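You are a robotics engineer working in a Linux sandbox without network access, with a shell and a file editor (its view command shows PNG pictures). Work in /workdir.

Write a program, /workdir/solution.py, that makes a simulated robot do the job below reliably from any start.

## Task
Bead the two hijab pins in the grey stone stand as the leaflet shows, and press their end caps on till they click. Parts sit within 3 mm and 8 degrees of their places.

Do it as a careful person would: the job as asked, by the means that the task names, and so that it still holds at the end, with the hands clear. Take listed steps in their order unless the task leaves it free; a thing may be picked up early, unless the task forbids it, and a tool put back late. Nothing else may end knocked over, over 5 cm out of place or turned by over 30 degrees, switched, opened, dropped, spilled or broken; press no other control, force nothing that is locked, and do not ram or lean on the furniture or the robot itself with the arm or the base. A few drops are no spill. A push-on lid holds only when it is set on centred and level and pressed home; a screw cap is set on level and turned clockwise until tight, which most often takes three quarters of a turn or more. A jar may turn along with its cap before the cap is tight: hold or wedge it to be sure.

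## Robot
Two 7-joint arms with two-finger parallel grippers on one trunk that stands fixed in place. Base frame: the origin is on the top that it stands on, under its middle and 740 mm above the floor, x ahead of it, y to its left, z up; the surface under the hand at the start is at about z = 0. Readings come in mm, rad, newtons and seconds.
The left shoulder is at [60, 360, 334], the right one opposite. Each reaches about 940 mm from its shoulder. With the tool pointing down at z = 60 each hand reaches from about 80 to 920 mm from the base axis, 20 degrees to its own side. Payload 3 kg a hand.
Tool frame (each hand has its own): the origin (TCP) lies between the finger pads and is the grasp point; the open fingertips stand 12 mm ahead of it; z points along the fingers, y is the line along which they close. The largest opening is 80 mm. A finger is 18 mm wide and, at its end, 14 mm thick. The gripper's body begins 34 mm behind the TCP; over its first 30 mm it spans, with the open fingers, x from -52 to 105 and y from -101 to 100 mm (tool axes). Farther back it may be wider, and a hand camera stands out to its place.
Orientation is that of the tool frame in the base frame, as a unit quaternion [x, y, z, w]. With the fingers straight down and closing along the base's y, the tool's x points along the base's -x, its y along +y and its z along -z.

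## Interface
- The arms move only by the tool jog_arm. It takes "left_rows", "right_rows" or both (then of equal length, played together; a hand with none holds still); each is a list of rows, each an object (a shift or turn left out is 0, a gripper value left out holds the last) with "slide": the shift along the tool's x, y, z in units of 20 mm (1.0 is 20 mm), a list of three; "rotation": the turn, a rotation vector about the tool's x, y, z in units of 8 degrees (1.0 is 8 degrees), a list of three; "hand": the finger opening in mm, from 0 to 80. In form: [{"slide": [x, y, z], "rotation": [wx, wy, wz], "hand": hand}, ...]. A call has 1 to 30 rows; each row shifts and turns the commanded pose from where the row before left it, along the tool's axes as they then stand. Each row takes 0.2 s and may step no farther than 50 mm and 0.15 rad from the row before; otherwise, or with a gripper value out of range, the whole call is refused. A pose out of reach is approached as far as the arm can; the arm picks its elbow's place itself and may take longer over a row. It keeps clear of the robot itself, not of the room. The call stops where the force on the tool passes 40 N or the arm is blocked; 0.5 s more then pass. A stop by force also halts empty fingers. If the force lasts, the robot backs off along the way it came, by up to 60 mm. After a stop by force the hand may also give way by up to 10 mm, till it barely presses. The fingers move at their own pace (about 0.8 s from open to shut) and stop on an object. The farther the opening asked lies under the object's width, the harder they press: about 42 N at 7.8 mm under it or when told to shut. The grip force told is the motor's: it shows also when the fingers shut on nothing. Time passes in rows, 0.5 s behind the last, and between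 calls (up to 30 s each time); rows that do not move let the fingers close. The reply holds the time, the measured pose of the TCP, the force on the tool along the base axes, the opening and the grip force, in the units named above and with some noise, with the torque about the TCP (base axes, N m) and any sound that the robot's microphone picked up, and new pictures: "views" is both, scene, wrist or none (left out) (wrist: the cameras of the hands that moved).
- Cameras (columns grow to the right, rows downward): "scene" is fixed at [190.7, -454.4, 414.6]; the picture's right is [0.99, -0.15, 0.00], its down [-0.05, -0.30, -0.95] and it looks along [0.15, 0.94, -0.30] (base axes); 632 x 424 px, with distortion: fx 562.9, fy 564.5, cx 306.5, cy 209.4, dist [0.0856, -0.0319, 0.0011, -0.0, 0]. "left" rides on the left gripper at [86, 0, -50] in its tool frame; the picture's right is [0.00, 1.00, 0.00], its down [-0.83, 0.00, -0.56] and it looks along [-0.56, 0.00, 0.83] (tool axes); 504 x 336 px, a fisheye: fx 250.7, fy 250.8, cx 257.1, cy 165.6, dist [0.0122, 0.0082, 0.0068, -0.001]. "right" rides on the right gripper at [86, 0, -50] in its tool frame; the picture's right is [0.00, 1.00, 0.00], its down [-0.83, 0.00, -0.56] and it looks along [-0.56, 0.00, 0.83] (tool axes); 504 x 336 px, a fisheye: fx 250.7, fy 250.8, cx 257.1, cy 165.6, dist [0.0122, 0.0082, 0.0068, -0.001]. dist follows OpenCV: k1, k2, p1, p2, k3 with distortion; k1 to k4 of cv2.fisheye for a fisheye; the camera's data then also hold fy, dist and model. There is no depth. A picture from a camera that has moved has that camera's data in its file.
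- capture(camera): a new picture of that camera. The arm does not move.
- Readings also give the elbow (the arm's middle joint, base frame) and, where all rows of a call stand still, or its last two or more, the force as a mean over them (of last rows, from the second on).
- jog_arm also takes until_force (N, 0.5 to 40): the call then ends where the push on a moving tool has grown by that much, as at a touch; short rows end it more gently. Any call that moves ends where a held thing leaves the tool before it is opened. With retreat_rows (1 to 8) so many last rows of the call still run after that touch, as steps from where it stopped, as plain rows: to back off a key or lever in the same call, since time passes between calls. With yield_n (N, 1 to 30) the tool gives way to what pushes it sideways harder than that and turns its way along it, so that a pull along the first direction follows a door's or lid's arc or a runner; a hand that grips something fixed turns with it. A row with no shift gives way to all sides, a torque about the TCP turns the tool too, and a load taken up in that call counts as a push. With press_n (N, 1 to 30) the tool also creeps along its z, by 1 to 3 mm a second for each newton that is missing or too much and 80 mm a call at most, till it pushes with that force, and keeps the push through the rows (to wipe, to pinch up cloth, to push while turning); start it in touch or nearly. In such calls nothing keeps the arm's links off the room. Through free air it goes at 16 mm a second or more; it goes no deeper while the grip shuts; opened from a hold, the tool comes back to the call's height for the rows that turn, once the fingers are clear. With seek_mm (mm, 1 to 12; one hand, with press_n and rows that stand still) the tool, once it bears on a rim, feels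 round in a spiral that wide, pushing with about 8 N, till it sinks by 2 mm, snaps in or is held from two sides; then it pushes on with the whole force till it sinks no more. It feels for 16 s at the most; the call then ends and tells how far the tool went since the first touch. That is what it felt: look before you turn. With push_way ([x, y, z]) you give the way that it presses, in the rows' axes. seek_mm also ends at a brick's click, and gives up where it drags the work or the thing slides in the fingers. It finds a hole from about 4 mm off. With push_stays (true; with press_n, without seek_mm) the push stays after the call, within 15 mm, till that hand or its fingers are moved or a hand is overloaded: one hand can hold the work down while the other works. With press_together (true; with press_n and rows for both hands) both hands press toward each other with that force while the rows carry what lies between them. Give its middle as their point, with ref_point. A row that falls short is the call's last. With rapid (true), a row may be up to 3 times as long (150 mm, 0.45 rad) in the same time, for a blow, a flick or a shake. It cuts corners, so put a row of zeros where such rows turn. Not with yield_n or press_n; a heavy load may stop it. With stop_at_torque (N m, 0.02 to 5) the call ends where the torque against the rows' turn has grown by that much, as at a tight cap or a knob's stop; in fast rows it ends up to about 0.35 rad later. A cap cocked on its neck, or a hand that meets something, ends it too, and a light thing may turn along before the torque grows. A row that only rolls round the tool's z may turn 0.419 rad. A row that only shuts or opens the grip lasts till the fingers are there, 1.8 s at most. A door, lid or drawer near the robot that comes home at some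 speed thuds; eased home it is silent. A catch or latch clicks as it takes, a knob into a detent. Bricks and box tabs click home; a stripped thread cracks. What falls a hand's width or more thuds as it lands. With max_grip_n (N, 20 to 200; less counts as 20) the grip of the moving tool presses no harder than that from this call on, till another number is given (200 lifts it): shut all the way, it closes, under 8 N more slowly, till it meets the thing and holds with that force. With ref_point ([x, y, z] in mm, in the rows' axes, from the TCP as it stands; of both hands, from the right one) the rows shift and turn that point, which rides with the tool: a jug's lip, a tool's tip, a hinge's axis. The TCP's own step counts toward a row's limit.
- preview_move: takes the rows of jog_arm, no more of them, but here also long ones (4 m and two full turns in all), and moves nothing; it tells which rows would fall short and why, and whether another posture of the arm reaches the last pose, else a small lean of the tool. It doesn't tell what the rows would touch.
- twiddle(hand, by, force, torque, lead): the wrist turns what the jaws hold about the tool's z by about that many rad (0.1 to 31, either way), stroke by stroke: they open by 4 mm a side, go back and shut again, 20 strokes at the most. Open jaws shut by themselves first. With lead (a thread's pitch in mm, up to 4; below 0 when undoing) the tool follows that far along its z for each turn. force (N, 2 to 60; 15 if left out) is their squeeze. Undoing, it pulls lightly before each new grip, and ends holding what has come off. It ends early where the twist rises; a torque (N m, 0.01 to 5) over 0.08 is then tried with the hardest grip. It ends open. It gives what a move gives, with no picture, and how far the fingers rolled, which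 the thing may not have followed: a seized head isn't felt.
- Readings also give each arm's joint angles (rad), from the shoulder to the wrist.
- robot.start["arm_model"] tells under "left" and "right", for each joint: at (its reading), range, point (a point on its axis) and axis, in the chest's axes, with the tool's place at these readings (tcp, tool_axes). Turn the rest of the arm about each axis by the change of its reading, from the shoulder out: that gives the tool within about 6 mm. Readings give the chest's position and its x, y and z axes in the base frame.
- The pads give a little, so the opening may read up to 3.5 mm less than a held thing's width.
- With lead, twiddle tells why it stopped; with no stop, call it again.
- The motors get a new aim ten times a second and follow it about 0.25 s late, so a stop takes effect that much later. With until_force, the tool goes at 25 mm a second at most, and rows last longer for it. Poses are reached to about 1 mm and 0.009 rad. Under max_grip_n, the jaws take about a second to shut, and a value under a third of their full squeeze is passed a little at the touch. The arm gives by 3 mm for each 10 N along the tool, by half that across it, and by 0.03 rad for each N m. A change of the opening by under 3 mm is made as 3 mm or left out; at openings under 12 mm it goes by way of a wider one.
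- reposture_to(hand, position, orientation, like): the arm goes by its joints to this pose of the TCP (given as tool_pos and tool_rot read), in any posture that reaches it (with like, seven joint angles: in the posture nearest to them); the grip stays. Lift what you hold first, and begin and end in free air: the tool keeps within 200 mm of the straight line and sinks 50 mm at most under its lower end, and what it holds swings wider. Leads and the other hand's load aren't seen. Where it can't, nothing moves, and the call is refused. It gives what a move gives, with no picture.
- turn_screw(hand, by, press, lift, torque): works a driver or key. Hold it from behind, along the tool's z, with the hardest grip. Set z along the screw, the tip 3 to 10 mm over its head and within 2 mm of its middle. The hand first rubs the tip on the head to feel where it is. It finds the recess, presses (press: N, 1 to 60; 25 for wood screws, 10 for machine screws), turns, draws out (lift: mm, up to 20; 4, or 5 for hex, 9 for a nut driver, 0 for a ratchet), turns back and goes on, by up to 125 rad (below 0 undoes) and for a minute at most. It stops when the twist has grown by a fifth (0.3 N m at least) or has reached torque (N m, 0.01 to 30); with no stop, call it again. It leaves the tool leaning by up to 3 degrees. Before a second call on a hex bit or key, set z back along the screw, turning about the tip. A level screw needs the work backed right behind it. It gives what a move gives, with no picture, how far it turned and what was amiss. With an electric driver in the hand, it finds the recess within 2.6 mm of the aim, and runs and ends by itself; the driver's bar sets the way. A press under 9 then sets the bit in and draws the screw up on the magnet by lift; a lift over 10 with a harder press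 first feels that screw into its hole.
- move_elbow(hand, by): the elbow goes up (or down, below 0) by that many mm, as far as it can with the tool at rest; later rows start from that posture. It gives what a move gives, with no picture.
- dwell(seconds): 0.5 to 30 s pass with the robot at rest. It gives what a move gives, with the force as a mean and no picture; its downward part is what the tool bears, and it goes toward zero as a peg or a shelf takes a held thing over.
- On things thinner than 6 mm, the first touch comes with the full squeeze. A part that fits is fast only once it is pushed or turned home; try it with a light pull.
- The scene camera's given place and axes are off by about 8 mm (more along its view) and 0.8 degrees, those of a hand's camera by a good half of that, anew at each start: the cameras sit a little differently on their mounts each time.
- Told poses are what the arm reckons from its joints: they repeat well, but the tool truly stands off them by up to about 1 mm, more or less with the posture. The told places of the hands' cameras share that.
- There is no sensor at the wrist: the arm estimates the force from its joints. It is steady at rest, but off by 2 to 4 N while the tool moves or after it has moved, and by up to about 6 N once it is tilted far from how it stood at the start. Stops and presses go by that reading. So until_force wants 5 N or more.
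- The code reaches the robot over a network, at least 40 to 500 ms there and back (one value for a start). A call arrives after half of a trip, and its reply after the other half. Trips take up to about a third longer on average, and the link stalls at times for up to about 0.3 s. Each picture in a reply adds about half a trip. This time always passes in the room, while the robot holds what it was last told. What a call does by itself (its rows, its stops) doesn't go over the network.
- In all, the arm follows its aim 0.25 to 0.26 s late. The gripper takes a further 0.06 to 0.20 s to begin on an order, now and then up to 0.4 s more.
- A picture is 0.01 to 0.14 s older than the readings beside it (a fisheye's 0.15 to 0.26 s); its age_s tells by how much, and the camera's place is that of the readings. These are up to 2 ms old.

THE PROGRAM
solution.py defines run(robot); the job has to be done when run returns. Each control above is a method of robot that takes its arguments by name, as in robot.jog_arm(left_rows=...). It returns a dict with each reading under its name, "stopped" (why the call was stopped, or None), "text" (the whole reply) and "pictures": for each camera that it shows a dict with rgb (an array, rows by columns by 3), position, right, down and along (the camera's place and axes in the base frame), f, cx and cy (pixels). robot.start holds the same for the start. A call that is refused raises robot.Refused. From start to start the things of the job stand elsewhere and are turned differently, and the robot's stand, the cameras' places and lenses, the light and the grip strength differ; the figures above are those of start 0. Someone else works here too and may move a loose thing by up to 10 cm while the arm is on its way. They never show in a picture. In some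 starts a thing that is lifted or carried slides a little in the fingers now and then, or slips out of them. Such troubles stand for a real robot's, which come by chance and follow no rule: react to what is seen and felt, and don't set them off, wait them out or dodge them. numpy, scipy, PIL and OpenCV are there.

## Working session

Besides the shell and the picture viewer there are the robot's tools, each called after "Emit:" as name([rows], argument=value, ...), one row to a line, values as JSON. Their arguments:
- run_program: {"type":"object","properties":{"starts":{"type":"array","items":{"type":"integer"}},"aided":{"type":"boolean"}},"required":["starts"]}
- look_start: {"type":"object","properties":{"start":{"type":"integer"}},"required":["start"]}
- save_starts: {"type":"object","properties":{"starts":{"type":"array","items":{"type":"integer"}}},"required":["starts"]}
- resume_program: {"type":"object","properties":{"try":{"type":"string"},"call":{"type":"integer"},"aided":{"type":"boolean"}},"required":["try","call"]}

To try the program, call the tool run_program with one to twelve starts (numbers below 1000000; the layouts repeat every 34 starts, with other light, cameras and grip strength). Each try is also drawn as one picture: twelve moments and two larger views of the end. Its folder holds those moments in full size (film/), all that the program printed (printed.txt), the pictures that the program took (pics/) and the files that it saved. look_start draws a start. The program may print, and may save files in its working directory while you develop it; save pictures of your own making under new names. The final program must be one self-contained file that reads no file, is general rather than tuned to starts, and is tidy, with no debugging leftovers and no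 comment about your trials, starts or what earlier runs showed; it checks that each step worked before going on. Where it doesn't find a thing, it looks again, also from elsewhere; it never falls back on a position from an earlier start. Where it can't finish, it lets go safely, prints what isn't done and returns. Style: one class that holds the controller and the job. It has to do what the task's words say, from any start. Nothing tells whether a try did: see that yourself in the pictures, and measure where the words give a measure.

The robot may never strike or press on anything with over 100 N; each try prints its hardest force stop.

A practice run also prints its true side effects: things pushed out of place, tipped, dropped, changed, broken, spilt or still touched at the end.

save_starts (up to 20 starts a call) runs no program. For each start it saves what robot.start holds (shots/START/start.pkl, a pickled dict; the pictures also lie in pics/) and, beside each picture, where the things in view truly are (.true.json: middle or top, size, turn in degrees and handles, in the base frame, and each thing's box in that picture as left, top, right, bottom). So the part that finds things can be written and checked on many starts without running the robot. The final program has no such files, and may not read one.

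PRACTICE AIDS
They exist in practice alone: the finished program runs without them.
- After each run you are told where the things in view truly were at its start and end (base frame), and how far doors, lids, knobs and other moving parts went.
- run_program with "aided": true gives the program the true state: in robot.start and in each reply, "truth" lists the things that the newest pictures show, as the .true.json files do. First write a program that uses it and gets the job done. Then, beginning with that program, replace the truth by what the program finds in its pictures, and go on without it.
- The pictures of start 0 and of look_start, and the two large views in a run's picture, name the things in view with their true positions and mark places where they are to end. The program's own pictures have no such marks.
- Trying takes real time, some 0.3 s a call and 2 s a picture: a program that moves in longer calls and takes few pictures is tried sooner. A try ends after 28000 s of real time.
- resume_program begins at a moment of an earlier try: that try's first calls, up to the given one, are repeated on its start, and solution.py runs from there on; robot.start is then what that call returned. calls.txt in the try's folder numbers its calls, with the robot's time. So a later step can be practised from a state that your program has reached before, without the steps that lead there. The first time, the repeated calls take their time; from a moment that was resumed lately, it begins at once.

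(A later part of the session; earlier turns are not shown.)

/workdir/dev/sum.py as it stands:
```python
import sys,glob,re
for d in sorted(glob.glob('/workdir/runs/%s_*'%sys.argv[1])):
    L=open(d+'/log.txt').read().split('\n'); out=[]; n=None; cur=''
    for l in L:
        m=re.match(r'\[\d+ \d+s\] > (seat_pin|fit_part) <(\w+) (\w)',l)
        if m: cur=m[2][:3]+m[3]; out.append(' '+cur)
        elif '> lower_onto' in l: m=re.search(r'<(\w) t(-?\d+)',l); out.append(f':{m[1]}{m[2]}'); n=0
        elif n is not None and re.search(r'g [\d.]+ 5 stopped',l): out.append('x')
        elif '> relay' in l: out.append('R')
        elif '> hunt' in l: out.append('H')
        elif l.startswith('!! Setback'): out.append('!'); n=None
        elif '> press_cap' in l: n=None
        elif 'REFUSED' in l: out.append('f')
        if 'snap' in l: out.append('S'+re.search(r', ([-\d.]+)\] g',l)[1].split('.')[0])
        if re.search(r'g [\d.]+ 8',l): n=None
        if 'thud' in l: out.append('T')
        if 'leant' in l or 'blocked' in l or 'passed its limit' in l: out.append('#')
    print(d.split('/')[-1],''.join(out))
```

Emit:
run_program(starts=[226,227,228,229,230,231,232,233,234,235,236,237], aided=true)

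```text
start 226: the program ran to its end; ended at 712 s after 489 calls; force stops 0; side effects: none; picture: runs/048_start226/film.png
truly, at the start (base frame, mm): pin stand middle [259.0, 395.0, 26.0], turned 131.0 degrees; hijab pin middle [223.0, 276.0, 55.0], turned -128.0 degrees; bead middle [469.0, 135.0, 10.0], turned 138.0 degrees; bead middle [477.0, 261.0, 10.0], turned -158.0 degrees; bead middle [440.0, 398.0, 5.0], turned -86.0 degrees; bead middle [326.0, 255.0, 5.0], turned -168.0 degrees; hijab pin middle [261.0, 246.0, 50.0], turned -128.0 degrees; bead middle [412.0, 337.0, 5.0], turned 111.0 degrees; bead middle [378.0, 411.0, 5.0], turned -17.0 degrees; bead middle [534.0, 415.0, 5.0], turned 106.0 degrees; end cap middle [181.0, 502.0, 7.0], turned 8.0 degrees; end cap middle [390.0, 461.0, 7.0], turned 24.0 degrees; rolled hijab middle [437.0, 0.0, 46.0], turned -115.0 degrees; rolled hijab middle [437.0, -80.0, 46.0], turned 44.0 degrees; rolled hijab middle [357.0, 0.0, 46.0], turned 178.0 degrees; leaflet middle [688.0, 293.0, 133.0], turned -88.0 degrees
truly, at the end (base frame, mm): pin stand middle [259.0, 395.0, 26.0], turned 131.0 degrees; hijab pin middle [277.0, 373.0, 57.0], turned -91.0 degrees; bead middle [277.0, 374.0, 66.0], turned 68.0 degrees; bead middle [278.0, 374.0, 76.0], turned -119.0 degrees; bead middle [278.0, 373.0, 86.0], turned -74.0 degrees; bead middle [278.0, 374.0, 96.0], turned -147.0 degrees; hijab pin middle [241.0, 416.0, 52.0], turned -59.0 degrees; bead middle [242.0, 415.0, 66.0], turned 170.0 degrees; bead middle [241.0, 415.0, 76.0], turned 72.0 degrees; bead middle [241.0, 415.0, 86.0], turned -4.0 degrees; end cap middle [277.0, 373.0, 109.0], turned 92.0 degrees; end cap middle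 [241.0, 416.0, 99.0], turned 65.0 degrees; rolled hijab middle [357.0, -80.0, 46.0], turned -23.0 degrees; rolled hijab middle [277.0, -80.0, 46.0], turned -90.0 degrees; rolled hijab middle [437.0, -80.0, 46.0], turned 44.0 degrees; bamboo organiser middle [336.0, -270.0, 32.0], turned -90.0 degrees
Setback: the left arm did not get through.
Both pins are beaded and capped.
cpu 75

start 227: the program ran to its end; ended at 520 s after 413 calls; force stops 0; side effects: none; picture: runs/048_start227/film.png
truly, at the start (base frame, mm): pin stand middle [466.0, 443.0, 26.0], turned -91.0 degrees; hijab pin middle [295.0, 216.0, 55.0], turned -120.0 degrees; bead middle [555.0, 102.0, 5.0], turned -135.0 degrees; bead middle [408.0, 361.0, 5.0], turned -138.0 degrees; bead middle [262.0, 399.0, 5.0], turned 143.0 degrees; bead middle [518.0, 396.0, 5.0], turned -165.0 degrees; hijab pin middle [336.0, 192.0, 50.0], turned -120.0 degrees; bead middle [518.0, 158.0, 10.0], turned 141.0 degrees; bead middle [448.0, 296.0, 10.0], turned 150.0 degrees; bead middle [434.0, 77.0, 5.0], turned -116.0 degrees; end cap middle [185.0, 266.0, 7.0], turned -61.0 degrees; end cap middle [302.0, 422.0, 7.0], turned -125.0 degrees; rolled hijab middle [437.0, -50.0, 46.0], turned -115.0 degrees; leaflet middle [697.0, 278.0, 133.0], turned -90.0 degrees; rolled hijab middle [437.0, -130.0, 46.0], turned 44.0 degrees; rolled hijab middle [357.0, -50.0, 46.0], turned 178.0 degrees
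truly, at the end (base frame, mm): pin stand middle [466.0, 443.0, 26.0], turned -91.0 degrees; bead middle [467.0, 470.0, 66.0], turned -54.0 degrees; bead middle [466.0, 471.0, 76.0], turned -97.0 degrees; bead middle [467.0, 471.0, 86.0], turned 72.0 degrees; bead middle [467.0, 470.0, 96.0], turned 174.0 degrees; bead middle [466.0, 415.0, 66.0], turned 118.0 degrees; bead middle [466.0, 415.0, 76.0], turned -179.0 degrees; bead middle [466.0, 415.0, 86.0], turned 165.0 degrees; end cap middle [467.0, 471.0, 109.0], turned -112.0 degrees; end cap middle [466.0, 415.0, 99.0], turned -164.0 degrees; rolled hijab middle [357.0, -130.0, 46.0], turned -23.0 degrees; rolled hijab middle [277.0, -130.0, 46.0], turned -90.0 degrees; rolled hijab middle [437.0, -130.0, 46.0], turned 44.0 degrees; rolled hijab middle [357.0, -50.0, 46.0], turned 178.0 degrees; rolled hijab middle [277.0, -50.0, 46.0], turned 111.0 degrees; rolled hijab middle [437.0, -50.0, 46.0], turned -115.0 degrees
Both pins are beaded and capped.
cpu 52

start 228: the program ran to its end; ended at 536 s after 440 calls; force stops 0; side effects: none; picture: runs/048_start228/film.png
truly, at the start (base frame, mm): pin stand middle [311.0, 283.0, 26.0], turned 8.0 degrees; hijab pin middle [314.0, 201.0, 55.0], turned -92.0 degrees; bead middle [353.0, 119.0, 5.0], turned 75.0 degrees; bead middle [571.0, 320.0, 5.0], turned -170.0 degrees; bead middle [424.0, 475.0, 5.0], turned -128.0 degrees; bead middle [365.0, 486.0, 5.0], turned -63.0 degrees; hijab pin middle [362.0, 200.0, 50.0], turned -92.0 degrees; bead middle [327.0, 449.0, 5.0], turned 155.0 degrees; bead middle [478.0, 117.0, 5.0], turned 63.0 degrees; bead middle [241.0, 141.0, 5.0], turned 66.0 degrees; end cap middle [248.0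, 492.0, 7.0], turned -107.0 degrees; end cap middle [259.0, 403.0, 7.0], turned -124.0 degrees; rolled hijab middle [437.0, 0.0, 46.0], turned -115.0 degrees; leaflet middle [691.0, 320.0, 133.0], turned -90.0 degrees; rolled hijab middle [437.0, -80.0, 46.0], turned 44.0 degrees; long divider middle [544.0, -145.0, 35.0], turned -90.0 degrees
truly, at the end (base frame, mm): pin stand middle [311.0, 283.0, 26.0], turned 8.0 degrees; hijab pin middle [283.0, 280.0, 57.0], turned 168.0 degrees; bead middle [283.0, 280.0, 66.0], turned 122.0 degrees; bead middle [283.0, 280.0, 76.0], turned -117.0 degrees; bead middle [284.0, 281.0, 86.0], turned -142.0 degrees; bead middle [283.0, 280.0, 96.0], turned -41.0 degrees; hijab pin middle [339.0, 287.0, 52.0], turned -159.0 degrees; bead middle [339.0, 287.0, 66.0], turned 163.0 degrees; bead middle [339.0, 287.0, 76.0], turned 42.0 degrees; bead middle [339.0, 287.0, 86.0], turned 128.0 degrees; end cap middle [283.0, 280.0, 109.0], turned -124.0 degrees; end cap middle [339.0, 287.0, 99.0], turned 178.0 degrees; rolled hijab middle [357.0, -80.0, 46.0], turned -23.0 degrees; rolled hijab middle [277.0, -80.0, 46.0], turned -90.0 degrees; rolled hijab middle [437.0, -80.0, 46.0], turned 44.0 degrees; bamboo organiser middle [336.0, -270.0, 32.0], turned -90.0 degrees
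Both pins are beaded and capped.
cpu 53

start 229: the program ran to its end; ended at 678 s after 536 calls; force stops 0; side effects: none; picture: runs/048_start229/film.png
truly, at the start (base frame, mm): pin stand middle [262.0, 250.0, 26.0], turned 98.0 degrees; hijab pin middle [240.0, 133.0, 55.0], turned -81.0 degrees; bead middle [512.0, 428.0, 5.0], turned 64.0 degrees; bead middle [518.0, 75.0, 5.0], turned 16.0 degrees; bead middle [536.0, 379.0, 5.0], turned -85.0 degrees; bead middle [479.0, 184.0, 10.0], turned 134.0 degrees; hijab pin middle [288.0, 141.0, 50.0], turned -81.0 degrees; bead middle [369.0, 152.0, 5.0], turned -172.0 degrees; bead middle [480.0, 146.0, 10.0], turned -85.0 degrees; bead middle [418.0, 82.0, 5.0], turned 138.0 degrees; end cap middle [182.0, 264.0, 7.0], turned 110.0 degrees; end cap middle [392.0, 209.0, 7.0], turned 66.0 degrees; rolled hijab middle [437.0, -50.0, 46.0], turned -115.0 degrees; long divider middle [544.0, -195.0, 35.0], turned -90.0 degrees; rolled hijab middle [437.0, -130.0, 46.0], turned 44.0 degrees; long divider middle [509.0, -195.0, 35.0], turned -90.0 degrees
truly, at the end (base frame, mm): pin stand middle [262.0, 250.0, 26.0], turned 98.0 degrees; hijab pin middle [266.0, 222.0, 57.0], turned 176.0 degrees; bead middle [266.0, 222.0, 66.0], turned 44.0 degrees; bead middle [265.0, 222.0, 96.0], turned 44.0 degrees; bead middle [265.0, 222.0, 86.0], turned 104.0 degrees; bead middle [266.0, 223.0, 76.0], turned 24.0 degrees; hijab pin middle [257.0, 278.0, 52.0], turned -98.0 degrees; bead middle [258.0, 277.0, 66.0], turned -162.0 degrees; bead middle [257.0, 278.0, 76.0], turned -16.0 degrees; bead middle [257.0, 278.0, 86.0], turned 128.0 degrees; end cap middle [266.0, 222.0, 109.0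], turned -64.0 degrees; end cap middle [257.0, 278.0, 99.0], turned 56.0 degrees; rolled hijab middle [357.0, -130.0, 46.0], turned -23.0 degrees; rolled hijab middle [277.0, -130.0, 46.0], turned -90.0 degrees; rolled hijab middle [437.0, -130.0, 46.0], turned 44.0 degrees; rolled hijab middle [357.0, -50.0, 46.0], turned 178.0 degrees
Setback: the right hand fell short of its aim.
Setback: no hand can get at the gold cap.
Both pins are beaded and capped.
cpu 125

start 230: the program ran to its end; ended at 1072 s after 713 calls; force stops 0; side effects: none; picture: runs/048_start230/film.png
truly, at the start (base frame, mm): pin stand middle [232.0, 430.0, 26.0], turned -155.0 degrees; hijab pin middle [223.0, 331.0, 55.0], turned -100.0 degrees; bead middle [386.0, 480.0, 5.0], turned 21.0 degrees; bead middle [414.0, 145.0, 5.0], turned -98.0 degrees; bead middle [509.0, 186.0, 5.0], turned 25.0 degrees; bead middle [473.0, 150.0, 5.0], turned 136.0 degrees; hijab pin middle [270.0, 323.0, 50.0], turned -100.0 degrees; bead middle [514.0, 316.0, 5.0], turned 145.0 degrees; bead middle [344.0, 236.0, 5.0], turned -142.0 degrees; bead middle [327.0, 439.0, 5.0], turned -88.0 degrees; end cap middle [135.0, 503.0, 7.0], turned -85.0 degrees; end cap middle [286.0, 531.0, 7.0], turned 109.0 degrees; rolled hijab middle [387.0, 50.0, 46.0], turned -115.0 degrees; long divider middle [494.0, -95.0, 35.0], turned -90.0 degrees; rolled hijab middle [387.0, -30.0, 46.0], turned 44.0 degrees; long divider middle [459.0, -95.0, 35.0], turned -90.0 degrees
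truly, at the end (base frame, mm): pin stand middle [232.0, 430.0, 26.0], turned -155.0 degrees; hijab pin middle [257.0, 442.0, 57.0], turned -154.0 degrees; bead middle [257.0, 441.0, 66.0], turned 41.0 degrees; bead middle [257.0, 442.0, 96.0], turned -99.0 degrees; bead middle [258.0, 441.0, 86.0], turned 119.0 degrees; bead middle [257.0, 442.0, 76.0], turned 70.0 degrees; hijab pin middle [207.0, 418.0, 52.0], turned -83.0 degrees; bead middle [206.0, 419.0, 66.0], turned -32.0 degrees; bead middle [207.0, 419.0, 76.0], turned -168.0 degrees; bead middle [206.0, 419.0, 86.0], turned -78.0 degrees; end cap middle [257.0, 442.0, 109.0], turned 103.0 degrees; end cap middle [207.0, 418.0, 99.0], turned 10.0 degrees; rolled hijab middle [307.0, -30.0, 46.0], turned -23.0 degrees; bamboo organiser middle [286.0, -220.0, 32.0], turned -90.0 degrees; rolled hijab middle [387.0, -30.0, 46.0], turned 44.0 degrees; long divider middle [459.0, -95.0, 35.0], turned -90.0 degrees
Setback: the right arm did not get through.
Setback: the left arm did not get through.
Setback: the gold cap slipped from the fingers.
Setback: the fingers met something over the gold cap.
Setback: the left arm did not get through.
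Setback: the left arm did not get through.
Setback: the silver cap has to be taken another way.
Both pins are beaded and capped.
cpu 91

start 231: the program ran to its end; ended at 649 s after 484 calls; force stops 0; side effects: none; picture: runs/048_start231/film.png
truly, at the start (base frame, mm): pin stand middle [263.0, 320.0, 26.0], turned -152.0 degrees; hijab pin middle [242.0, 183.0, 55.0], turned -72.0 degrees; bead middle [489.0, 394.0, 10.0], turned 172.0 degrees; bead middle [510.0, 256.0, 5.0], turned 172.0 degrees; bead middle [509.0, 333.0, 5.0], turned 35.0 degrees; bead middle [463.0, 144.0, 5.0], turned -124.0 degrees; hijab pin middle [287.0, 198.0, 50.0], turned -72.0 degrees; bead middle [510.0, 121.0, 5.0], turned -38.0 degrees; bead middle [333.0, 395.0, 5.0], turned -103.0 degrees; bead middle [285.0, 92.0, 5.0], turned -60.0 degrees; end cap middle [294.0, 444.0, 7.0], turned -135.0 degrees; end cap middle [440.0, 512.0, 7.0], turned -62.0 degrees; rolled hijab middle [387.0, 0.0, 46.0], turned -115.0 degrees; rolled hijab middle [387.0, -80.0, 46.0], turned 44.0 degrees; long divider middle [494.0, -145.0, 35.0], turned -90.0 degrees; rolled hijab middle [307.0, 0.0, 46.0], turned 178.0 degrees
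truly, at the end (base frame, mm): pin stand middle [263.0, 320.0, 26.0], turned -152.0 degrees; hijab pin middle [288.0, 333.0, 57.0], turned -41.0 degrees; bead middle [289.0, 334.0, 66.0], turned -89.0 degrees; bead middle [289.0, 333.0, 76.0], turned -21.0 degrees; bead middle [289.0, 334.0, 86.0], turned -22.0 degrees; bead middle [289.0, 334.0, 96.0], turned -157.0 degrees; hijab pin middle [239.0, 307.0, 52.0], turned -71.0 degrees; bead middle [240.0, 306.0, 66.0], turned 61.0 degrees; bead middle [240.0, 307.0, 76.0], turned 177.0 degrees; bead middle [240.0, 307.0, 86.0], turned 81.0 degrees; end cap middle [288.0, 333.0, 109.0], turned -164.0 degrees; end cap middle [239.0, 307.0, 99.0], turned -32.0 degrees; rolled hijab middle [307.0, -80.0, 46.0], turned -23.0 degrees; rolled hijab middle [387.0, -80.0, 46.0], turned 44.0 degrees; rolled hijab middle [227.0, -80.0, 46.0], turned -90.0 degrees; long divider middle [459.0, -145.0, 35.0], turned -90.0 degrees
Setback: the red bead slipped from the fingers.
Setback: the fingers met something over the black bead.
Both pins are beaded and capped.
cpu 54

start 232: the program ran to its end; ended at 640 s after 477 calls; force stops 0; side effects: none; picture: runs/048_start232/film.png
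truly, at the start (base frame, mm): pin stand middle [309.0, 33.0, 26.0], turned 176.0 degrees; hijab pin middle [186.0, 182.0, 55.0], turned -89.0 degrees; bead middle [264.0, 320.0, 5.0], turned -125.0 degrees; bead middle [286.0, 432.0, 5.0], turned -60.0 degrees; bead middle [510.0, 194.0, 5.0], turned 6.0 degrees; bead middle [323.0, 283.0, 5.0], turned 18.0 degrees; hijab pin middle [234.0, 183.0, 50.0], turned -89.0 degrees; bead middle [314.0, 180.0, 5.0], turned 134.0 degrees; bead middle [447.0, 105.0, 5.0], turned 76.0 degrees; bead middle [353.0, 469.0, 5.0], turned -61.0 degrees; end cap middle [137.0, 272.0, 7.0], turned 147.0 degrees; end cap middle [237.0, 383.0, 7.0], turned 25.0 degrees; leaflet middle [638.0, 244.0, 133.0], turned -88.0 degrees; rolled hijab middle [387.0, -50.0, 46.0], turned -115.0 degrees; bead board middle [437.0, 240.0, 3.0], turned -90.0 degrees; rolled hijab middle [387.0, -130.0, 46.0], turned 44.0 degrees
truly, at the end (base frame, mm): pin stand middle [309.0, 33.0, 26.0], turned 176.0 degrees; hijab pin middle [337.0, 30.0, 57.0], turned -38.0 degrees; bead middle [337.0, 30.0, 66.0], turned -94.0 degrees; bead middle [337.0, 30.0, 76.0], turned 40.0 degrees; bead middle [337.0, 31.0, 86.0], turned -95.0 degrees; bead middle [336.0, 30.0, 96.0], turned 40.0 degrees; bead middle [281.0, 35.0, 66.0], turned -128.0 degrees; bead middle [281.0, 35.0, 76.0], turned 155.0 degrees; bead middle [281.0, 35.0, 86.0], turned -173.0 degrees; end cap middle [337.0, 30.0, 109.0], turned -25.0 degrees; end cap middle [281.0, 35.0, 99.0], turned 167.0 degrees; rolled hijab middle [307.0, -130.0, 46.0], turned -23.0 degrees; rolled hijab middle [387.0, -130.0, 46.0], turned 44.0 degrees; rolled hijab middle [227.0, -130.0, 46.0], turned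 -90.0 degrees; rolled hijab middle [307.0, -50.0, 46.0], turned 178.0 degrees; rolled hijab middle [387.0, -50.0, 46.0], turned -115.0 degrees
Both pins are beaded and capped.
cpu 66

start 233: the program ran to its end; ended at 713 s after 494 calls; force stops 0; side effects: none; picture: runs/048_start233/film.png
truly, at the start (base frame, mm): pin stand middle [345.0, 380.0, 26.0], turned 118.0 degrees; hijab pin middle [242.0, 200.0, 55.0], turned -93.0 degrees; bead middle [562.0, 247.0, 5.0], turned 27.0 degrees; bead middle [372.0, 117.0, 5.0], turned 107.0 degrees; bead middle [472.0, 426.0, 5.0], turned 8.0 degrees; bead middle [504.0, 126.0, 10.0], turned 80.0 degrees; hijab pin middle [290.0, 198.0, 50.0], turned -93.0 degrees; bead middle [439.0, 299.0, 10.0], turned -91.0 degrees; bead middle [459.0, 61.0, 5.0], turned -12.0 degrees; bead middle [522.0, 412.0, 5.0], turned 85.0 degrees; end cap middle [210.0, 323.0, 7.0], turned -45.0 degrees; end cap middle [507.0, 467.0, 7.0], turned -79.0 degrees; rolled hijab middle [437.0, -50.0, 46.0], turned -115.0 degrees; leaflet middle [690.0, 245.0, 133.0], turned -92.0 degrees; rolled hijab middle [357.0, -50.0, 46.0], turned 178.0 degrees; wooden block middle [266.0, 199.0, 25.0], turned -3.0 degrees
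truly, at the end (base frame, mm): pin stand middle [345.0, 380.0, 26.0], turned 118.0 degrees; hijab pin middle [358.0, 356.0, 57.0], turned -85.0 degrees; bead middle [359.0, 355.0, 66.0], turned 160.0 degrees; bead middle [358.0, 356.0, 76.0], turned 139.0 degrees; bead middle [358.0, 356.0, 86.0], turned 31.0 degrees; bead middle [358.0, 356.0, 96.0], turned 133.0 degrees; hijab pin middle [331.0, 405.0, 52.0], turned 19.0 degrees; bead middle [331.0, 405.0, 66.0], turned -42.0 degrees; bead middle [331.0, 405.0, 76.0], turned 20.0 degrees; bead middle [330.0, 405.0, 86.0], turned 134.0 degrees; end cap middle [358.0, 356.0, 109.0], turned 5.0 degrees; end cap middle [331.0, 405.0, 99.0], turned 21.0 degrees; rolled hijab middle [357.0, -130.0, 46.0], turned -23.0 degrees; rolled hijab middle [277.0, -130.0, 46.0], turned -90.0 degrees; rolled hijab middle [437.0, -130.0, 46.0], turned 44.0 degrees; rolled hijab middle [357.0, -50.0, 46.0], turned 178.0 degrees
Both pins are beaded and capped.
cpu 63

start 234: the program ran to its end; ended at 604 s after 458 calls; force stops 0; side effects: none; picture: runs/048_start234/film.png
truly, at the start (base frame, mm): pin stand middle [241.0, 264.0, 26.0], turned 26.0 degrees; hijab pin middle [259.0, 131.0, 55.0], turned -88.0 degrees; bead middle [454.0, 250.0, 10.0], turned -111.0 degrees; bead middle [349.0, 70.0, 5.0], turned -57.0 degrees; bead middle [359.0, 374.0, 10.0], turned 26.0 degrees; bead middle [387.0, 140.0, 5.0], turned -92.0 degrees; hijab pin middle [307.0, 132.0, 50.0], turned -88.0 degrees; bead middle [286.0, 49.0, 5.0], turned 88.0 degrees; bead middle [95.0, 225.0, 5.0], turned -150.0 degrees; bead middle [475.0, 122.0, 5.0], turned -37.0 degrees; end cap middle [293.0, 461.0, 7.0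], turned -75.0 degrees; end cap middle [317.0, 410.0, 7.0], turned -55.0 degrees; bead board middle [408.0, 340.0, 3.0], turned -92.0 degrees; rolled hijab middle [387.0, -50.0, 46.0], turned -115.0 degrees; leaflet middle [616.0, 213.0, 133.0], turned -91.0 degrees; rolled hijab middle [387.0, -130.0, 46.0], turned 44.0 degrees
truly, at the end (base frame, mm): pin stand middle [241.0, 264.0, 26.0], turned 26.0 degrees; hijab pin middle [216.0, 252.0, 57.0], turned 130.0 degrees; bead middle [216.0, 252.0, 66.0], turned 100.0 degrees; bead middle [216.0, 251.0, 96.0], turned 10.0 degrees; bead middle [216.0, 252.0, 86.0], turned 136.0 degrees; bead middle [215.0, 252.0, 76.0], turned -122.0 degrees; hijab pin middle [266.0, 277.0, 52.0], turned -89.0 degrees; bead middle [266.0, 277.0, 66.0], turned -119.0 degrees; bead middle [266.0, 277.0, 76.0], turned -71.0 degrees; bead middle [266.0, 277.0, 86.0], turned -173.0 degrees; end cap middle [216.0, 252.0, 109.0], turned -75.0 degrees; end cap middle [266.0, 277.0, 99.0], turned -86.0 degrees; rolled hijab middle [307.0, -130.0, 46.0], turned -23.0 degrees; rolled hijab middle [387.0, -130.0, 46.0], turned 44.0 degrees; rolled hijab middle [227.0, -130.0, 46.0], turned -90.0 degrees; rolled hijab middle [307.0, -50.0, 46.0], turned 178.0 degrees
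Both pins are beaded and capped.
cpu 59

start 235: the program ran to its end; ended at 735 s after 535 calls; force stops 0; side effects: none; picture: runs/048_start235/film.png
truly, at the start (base frame, mm): pin stand middle [244.0, 331.0, 26.0], turned 17.0 degrees; hijab pin middle [268.0, 194.0, 55.0], turned -77.0 degrees; bead middle [232.0, 262.0, 5.0], turned 1.0 degrees; bead middle [416.0, 95.0, 5.0], turned 71.0 degrees; bead middle [336.0, 295.0, 5.0], turned 169.0 degrees; bead middle [270.0, 82.0, 5.0], turned 52.0 degrees; hijab pin middle [315.0, 204.0, 50.0], turned -77.0 degrees; bead middle [260.0, 119.0, 5.0], turned 168.0 degrees; bead middle [272.0, 436.0, 5.0], turned -101.0 degrees; bead middle [405.0, 356.0, 8.0], turned 27.0 degrees; end cap middle [337.0, 345.0, 7.0], turned 161.0 degrees; end cap middle [410.0, 409.0, 7.0], turned 65.0 degrees; leaflet middle [624.0, 226.0, 133.0], turned -85.0 degrees; rolled hijab middle [387.0, -50.0, 46.0], turned -115.0 degrees; bead board middle [437.0, 240.0, 3.0], turned -90.0 degrees; rolled hijab middle [387.0, -130.0, 46.0], turned 44.0 degrees
truly, at the end (base frame, mm): pin stand middle [244.0, 331.0, 26.0], turned 17.0 degrees; bead middle [218.0, 323.0, 66.0], turned -50.0 degrees; bead middle [219.0, 323.0, 76.0], turned 82.0 degrees; bead middle [218.0, 322.0, 86.0], turned -169.0 degrees; bead middle [219.0, 322.0, 96.0], turned -2.0 degrees; bead middle [271.0, 339.0, 66.0], turned -137.0 degrees; bead middle [272.0, 339.0, 76.0], turned 23.0 degrees; bead middle [271.0, 339.0, 86.0], turned 68.0 degrees; end cap middle [218.0, 323.0, 109.0], turned 132.0 degrees; end cap middle [271.0, 339.0, 99.0], turned 95.0 degrees; rolled hijab middle [307.0, -130.0, 46.0], turned -23.0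 degrees; rolled hijab middle [387.0, -130.0, 46.0], turned 44.0 degrees; rolled hijab middle [227.0, -130.0, 46.0], turned -90.0 degrees; rolled hijab middle [307.0, -50.0, 46.0], turned 178.0 degrees; rolled hijab middle [387.0, -50.0, 46.0], turned -115.0 degrees; long divider middle [459.0, -195.0, 35.0], turned -90.0 degrees
Setback: the black bead slipped from the fingers.
Both pins are beaded and capped.
cpu 60

start 236: the program ran to its end; ended at 559 s after 476 calls; force stops 0; side effects: none; picture: runs/048_start236/film.png
truly, at the start (base frame, mm): pin stand middle [286.0, 94.0, 26.0], turned -171.0 degrees; hijab pin middle [248.0, 213.0, 55.0], turned -77.0 degrees; bead middle [426.0, 485.0, 5.0], turned -150.0 degrees; bead middle [343.0, 323.0, 5.0], turned -41.0 degrees; bead middle [473.0, 337.0, 10.0], turned -176.0 degrees; bead middle [508.0, 186.0, 10.0], turned 32.0 degrees; hijab pin middle [295.0, 224.0, 50.0], turned -77.0 degrees; bead middle [374.0, 429.0, 5.0], turned 13.0 degrees; bead middle [464.0, 466.0, 5.0], turned 46.0 degrees; bead middle [548.0, 210.0, 10.0], turned 53.0 degrees; end cap middle [327.0, 452.0, 7.0], turned 50.0 degrees; end cap middle [289.0, 379.0, 7.0], turned -34.0 degrees; rolled hijab middle [437.0, 0.0, 46.0], turned -115.0 degrees; leaflet middle [690.0, 274.0, 133.0], turned -90.0 degrees; rolled hijab middle [437.0, -80.0, 46.0], turned 44.0 degrees; rolled hijab middle [357.0, 0.0, 46.0], turned 178.0 degrees
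truly, at the end (base frame, mm): pin stand middle [286.0, 94.0, 26.0], turned -171.0 degrees; hijab pin middle [313.0, 99.0, 57.0], turned 135.0 degrees; bead middle [313.0, 99.0, 66.0], turned -166.0 degrees; bead middle [313.0, 99.0, 76.0], turned -98.0 degrees; bead middle [314.0, 99.0, 86.0], turned 144.0 degrees; bead middle [314.0, 99.0, 96.0], turned -39.0 degrees; hijab pin middle [259.0, 90.0, 52.0], turned -1.0 degrees; bead middle [258.0, 90.0, 66.0], turned -117.0 degrees; bead middle [258.0, 90.0, 76.0], turned -73.0 degrees; bead middle [258.0, 90.0, 86.0], turned -18.0 degrees; end cap middle [313.0, 99.0, 109.0], turned 0.0 degrees; end cap middle [259.0, 90.0, 99.0], turned -174.0 degrees; rolled hijab middle [357.0, -80.0, 46.0], turned -23.0 degrees; rolled hijab middle [277.0, -80.0, 46.0], turned -90.0 degrees; rolled hijab middle [437.0, -80.0, 46.0], turned 44.0 degrees; bamboo organiser middle [336.0, -270.0, 32.0], turned -90.0 degrees
Setback: the fingers did not close rightly on the white bead.
Both pins are beaded and capped.
cpu 45

start 237: the program ran to its end; ended at 572 s after 490 calls; force stops 0; side effects: none; picture: runs/048_start237/film.png
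truly, at the start (base frame, mm): pin stand middle [208.0, 270.0, 26.0], turned 22.0 degrees; hijab pin middle [233.0, 125.0, 55.0], turned -71.0 degrees; bead middle [323.0, 17.0, 5.0], turned 170.0 degrees; bead middle [319.0, 496.0, 5.0], turned 17.0 degrees; bead middle [508.0, 206.0, 5.0], turned 128.0 degrees; bead middle [432.0, 118.0, 7.0], turned 9.0 degrees; hijab pin middle [278.0, 140.0, 50.0], turned -71.0 degrees; bead middle [331.0, 326.0, 5.0], turned 144.0 degrees; bead middle [348.0, 64.0, 5.0], turned 120.0 degrees; bead middle [360.0, 413.0, 5.0], turned -20.0 degrees; end cap middle [236.0, 408.0, 7.0], turned -25.0 degrees; end cap middle [236.0, 345.0, 7.0], turned 54.0 degrees; rolled hijab middle [387.0, -50.0, 46.0], turned -115.0 degrees; rolled hijab middle [387.0, -130.0, 46.0], turned 44.0 degrees; rolled hijab middle [307.0, -50.0, 46.0], turned 178.0 degrees; leaflet middle [642.0, 298.0, 133.0], turned -91.0 degrees
truly, at the end (base frame, mm): pin stand middle [208.0, 270.0, 26.0], turned 22.0 degrees; hijab pin middle [183.0, 260.0, 57.0], turned 28.0 degrees; bead middle [183.0, 260.0, 66.0], turned -13.0 degrees; bead middle [182.0, 260.0, 76.0], turned 32.0 degrees; bead middle [183.0, 259.0, 86.0], turned -110.0 degrees; bead middle [182.0, 260.0, 96.0], turned -2.0 degrees; bead middle [234.0, 281.0, 66.0], turned 137.0 degrees; bead middle [235.0, 281.0, 76.0], turned -156.0 degrees; bead middle [234.0, 281.0, 86.0], turned -48.0 degrees; end cap middle [183.0, 260.0, 109.0], turned -75.0 degrees; end cap middle [235.0, 281.0, 99.0], turned -5.0 degrees; rolled hijab middle [307.0, -130.0, 46.0], turned -23.0 degrees; rolled hijab middle [387.0, -130.0, 46.0], turned 44.0 degrees; rolled hijab middle [227.0, -130.0, 46.0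], turned -90.0 degrees; rolled hijab middle [307.0, -50.0, 46.0], turned 178.0 degrees; rolled hijab middle [387.0, -50.0, 46.0], turned -115.0 degrees
Both pins are beaded and capped.
cpu 53
```

```bash
cd /workdir; cp -r src out/src_ctx9a; python3 dev/sum.py 048; for n in 226 230; do echo == $n; grep -B7 'did not get through' runs/048_start$n/log.txt | cut -c1-230; done
```

```text
048_start226 R golp:r15 silpf! silpf:l35x greb:r25 blub:l45 whib:l35 pinb:l45 redb:l35 blab:l45 whib:l35 golc:l35xS16 silc:l35xS6
048_start227  golp:l45x silp:l25x greb:l35 blub:l25 whib:l35 pinb:l25 redb:l35 blab:l25 whib:l35 golc:l35xxxS8 silc:l35xS10
048_start228  golp:r25 silp:r25x greb:r15 blub:l35 whib:l45 pinb:r25 redb:l25 blab:l25 whib:l35 golc:l35S12 silc:l35xS11
048_start229  golp:r25x silp:r25 greb:l25 blub:r25 whib:r25 pinb:r25 redb:l35 blab:r25 whib:r25 golcR! golcR! golcHRHHH:l35S10 silc:r25S10
048_start230  golp:r25 silp:r-15x greb:l35 blubR:r25 whib:r25 pinb:r25x redbf! redbf:r35 blab! blab:l35 whib:l35 golcHR! golcHR! golcRRR:r35S9 silcH! silc! silc! silc:r25S14
048_start231  golp:r25x silp:r0x greb:r35 blub:r35 whib:r35 pinb:l45 redb! redbH:r25 blab! blab:r15 whib:r25 golc:l35xS12 silc:l45S9
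048_start232  golp:r15x silp:r25x greb:r25 blub:r25 whib:r35 pinb:r25 redb:r35 blab:l35 whib:r25 golcR:r25S9 silc:r35S9
048_start233  golp:r25x silp:l15x greb:r35 blub:l25 whib:l35 pinb:l25 redb:l25 blab:l25 whib:l25 golcHfR:r15S8 silc:l25xS7
048_start234  golp:r25x silp:r25x greb:r25 blub:r15 whib:r25 pinb:r45 redb:r15 blab:r35 whib:r25 golc:l35S12 silc:l35xS12
048_start235  golp:r25x silp:r25x grebR:r25 blub:r35 whib:r25 pinbf:r25 redb:r25 blabRRR! blabH:r25 whib:r25 golc:l45S10 silc:l35S9
048_start236  golp:r25xx silp:r25xx greb:l25 blub:l25 whib! whibH:r15x pinb:l25 redb:l25 blab:r35 whib:r25 golc:l35S9 silc:l35S7
048_start237  golp:l45x silp:r25x greb:r35x blub:l35 whib:l45 pinb:r15 redb:r35 blab:l35 whibR:r35 golc:l45xS8 silc:l45xS16
== 226
    .160 rep l [471.3 155.1 302.3] F [2.9, -1.2, 0.5] g 2.3 
   REFUSED reposture_to it found no way there; nothing moved
    .161 jog l [454.9 186.6 264.3] F [3.5, -0.9, 2.0] g 2.3 15
    .162 jog l [439.3 219.7 235.9] F [4.1, -0.9, 1.8] g 2.3 15
    .163 jog l [421.6 252.4 215.5] F [2.5, 0.9, 0.9] g 2.3 15
    .164 jog l [402.8 284.8 202.7] F [4.1, -0.1, 2.9] g 2.3 15
    .165 jog l [384.9 312.5 195.5] F [5.7, -0.2, 1.5] g 2.3 15
!! Setback: the left arm did not get through.
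== 230
    .315 jog r [348.4 363.3 137.6] F [-0.7, -1.7, -0.1] g 13.3 15
    .316 jog r [339.1 373.3 151.3] F [0.0, -1.4, 1.1] g 13.3 15
    .317 jog r [329.5 383.  165.6] F [-0.5, -1.5, 0.9] g 13.3 15
    .318 jog r [319.8 391.9 182.8] F [1.0, -0.4, 0.3] g 13.3 15
    .319 jog r [310.1 399.8 199.3] F [0.5, -0.9, 0.4] g 13.3 15
    .320 jog r [302.2 408.9 218.2] F [-0.9, -1.3, 1.0] g 13.3 15
    .321 jog r [292.9 415.5 236.1] F [-2.7, -2.2, 0.6] g 13.3 15
!! Setback: the right arm did not get through.
--
    .365 jog l [327.1 440.   30.4] F [-0.1, 1.6, 1.3] g 23.9 
    .366 jog l [326.8 439.9  16. ] F [-1.9, 2.5, 0.4] g 23.9 7
    .367 jog l [326.8 440.   16. ] F [-1.9, 2.5, 0.3] g 14.0 
    .368 jog l [326.5 440.   57.7] F [-3.0, 3.7, -1.2] g 14.0 
[368 536s] > hover <l t35 h180 c3.5 p[206. 419.  86.] y0>
    .369 rep l [320.  353.9 201. ] F [-1.3, 3.2, 1.3] g 14.0 
    .370 rep l [205.4 418.7 146.2] F [0.8, 3.1, -0.4] g 14.0 
!! Setback: the left arm did not get through.
--
    .654 jog l [286.4 531.2  16.4] F [0.9, 0.3, -1.2] g 23.9 7 stopped in row 5 (left hand): the force on the tool changed by as much as was asked; the commanded pose now li
    .655 jog l [286.3 531.1  16.3] F [-1.2, 1.7, -1.1] g 12.2 
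    .656 jog l [285.7 531.1  59.1] F [-2.2, 1.5, -3.3] g 12.2 
[656 980s] > hover <l t35 h240 c2.7 p[206. 418.  98.] y0>
    .657 rep l [251.1 434.7 244.3] F [-0.4, 0.9, 1.9] g 12.2 
    .658 rep l [313.2 418.5 257.1] F [-3.1, 3.2, -0.3] g 12.2 
    .659 rep l [205.3 417.3 144.6] F [-1.8, 1.8, -2.1] g 12.2 
!! Setback: the left arm did not get through.
[659 987s] > fit_part <silver cap [286.7 531.7   7.2] >
[659 987s] > hover <l t35 h210 c3.2 p[206. 418.  98.] y0>
    .660 rep l [287.4 356.9 160.6] F [-2.8, 2.2, 0.5] g 12.2 
    .661 rep l [380.  326.3 216.5] F [-1.4, 2.2, 0.5] g 12.2 
    .662 rep l [285.8 347.3 154.6] F [-3.2, 0.6, -1.0] g 12.2 
    .663 rep l [204.5 418.2 144.6] F [-3.9, 2.5, -0.5] g 12.2 
!! Setback: the left arm did not get through.
```

```bash
cd /workdir; echo == 229; grep -B7 -A6 'fell short' runs/048_start229/log.txt | cut -c1-230; grep -A14 'no hand can' runs/048_start229/log.txt | grep -v '^    \.' | cut -c1-150; echo == 231;  grep -B9 'met something' runs/048_start231/log.txt | cut -c1-170; echo == 236; grep -B9 'did not close' runs/048_start236/log.txt | cut -c1-170; grep -A60 'did not close' runs/048_start236/log.txt | grep inspect | cut -c1-150
```

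```text
== 229
[363]   inspect <gold cap [183.  264.6   7.2] > -> 0.62  TRUE [182.0, 264.0, 7.0] tilt 0
[363 437s] > grasp <gold cap [183.  264.6   7.2] > <r t10 h180 c3.0 p[181. 264.   7.] y15> [182.98 264.61   7.2 ]
    .364 jog r [193.7 249.6  64.5] F [-0.3, -0.6, 1.0] g 24.5 
    .365 jog r [193.5 249.4  64.4] F [-0.4, -0.6, 0.9] g 49.3 
    .366 jog r [189.8 249.5  46.9] F [-1.1, 0.3, 0.2] g 49.3  right hand out of reach, approached as far as the arm can: row 2 (row 2: the arm would meet the robot's body; 
    .367 jog r [189.8 249.5  47.1] F [-1.1, 0.4, 0.3] g 49.3  right hand out of reach, approached as far as the arm can: row 1 (row 1: the arm would meet the robot's body; 
    .368 jog r [195.5 249.7  76.7] F [-0.6, -0.1, -0.2] g 49.3 
!! Setback: the right hand fell short of its aim.
[368 442s] > fit_part <gold cap [183.  264.6   7.2] >
[368 442s] > relay <gold cap [183.  264.6   7.2] > (<r t25 h240 c0.3 p[266. 223. 108.] y0> <l t35 h150 c0.3 p[266. 223. 108.] y0> <r t35 h240 c0.3 p[266. 223. 108.] y0> <l t25 h150 c0.4 p[266. 223. 108.] y0>)
!! Setback: no hand can get at the gold cap.
[368 442s] > fit_part <gold cap None >
[368 442s] > has_landed <gold cap None >
[368 442s] > hunt <gold cap None >
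!! Setback: no hand can get at the gold cap.
[368 442s] > fit_part <gold cap None >
[368 442s] > has_landed <gold cap None >
[368 442s] > hunt <gold cap None >
[368 442s] > hover <r t30 h120 c0.4 p[183. 265.   0.] y0>
[374 458s] > hover <r t40 h165 c0.2 p[183. 265.   0.] y0>
[378 462s] > hover <r t5 h300 c0.2 p[183. 265.   0.] y0>
== 231
    .336 jog r [267.8 112.5  57.7] F [1.7, -0.6, 1.0] g 23.8 
    .339 jog r [310.3 106.   57.6] F [0.2, -0.8, 0.5] g 23.8 
[341]   inspect <black bead [285.2  92.2   5. ] > -> 0.86  TRUE [285.0, 92.0, 5.0] tilt 0
[341 462s] > grasp <black bead [285.2  92.2   5. ] > <r t25 h260 c4.3 p[287.  92.   5.] y0> [285.2   92.24   5.  ]
    .342 jog r [285.6  91.9  57.7] F [0.2, -0.6, 1.7] g 23.8 
    .343 jog r [286.1  93.2  30.6] F [-0.8, 0.4, 1.7] g 23.8 
    .344 jog r [285.3  91.9  30.1] F [-0.3, -0.4, 1.8] g 23.8 
    .345 jog r [285.7  92.2  18.1] F [0.3, -2.2, 2.8] g 23.8 7 stopped in row 5 (right hand): the force on the tool changed by as much as was asked; the commanded pose no
    .346 jog r [284.4  92.1  47.6] F [-0.1, -1.6, 1.6] g 23.8 
!! Setback: the fingers met something over the black bead.
== 236
    .207 jog l [362.  305.9  57.5] F [-1.2, 1.9, -2.1] g 24.4 
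[209]   inspect <white bead [343.  323.3   5. ] > -> 0.88  TRUE [343.0, 323.0, 5.0] tilt 0
[209 255s] > grasp <white bead [343.  323.3   5. ] > <l t25 h190 c0.6 p[342. 324.   5.] y0> [342.99 323.3    5.  ]
    .210 jog l [343.  322.7  58.5] F [-1.1, -0.2, -0.2] g 24.4 
    .211 jog l [343.3 323.7  29.7] F [-1.2, 1.0, -0.5] g 24.4 
    .212 jog l [342.8 323.3  16. ] F [-1.1, -1.2, -1.1] g 24.4 7
    .213 jog l [342.8 323.3  16. ] F [-1.0, -1.1, -1.0] g 0.7 
    .214 jog l [342.7 323.2  16. ] F [-1.0, -1.2, -1.0] g 23.8 
    .215 jog l [342.  323.2  45.9] F [-2.0, -0.5, -0.6] g 23.8 
!! Setback: the fingers did not close rightly on the white bead.
[223]   inspect <white bead [343.  323.3   5. ] > -> 0  TRUE [289.0, 379.0, 7.0] tilt 0
[242]   inspect <white bead [263.  291.9   5. ] > -> 0.74  TRUE [262.0, 293.0, 5.0] tilt 0
```

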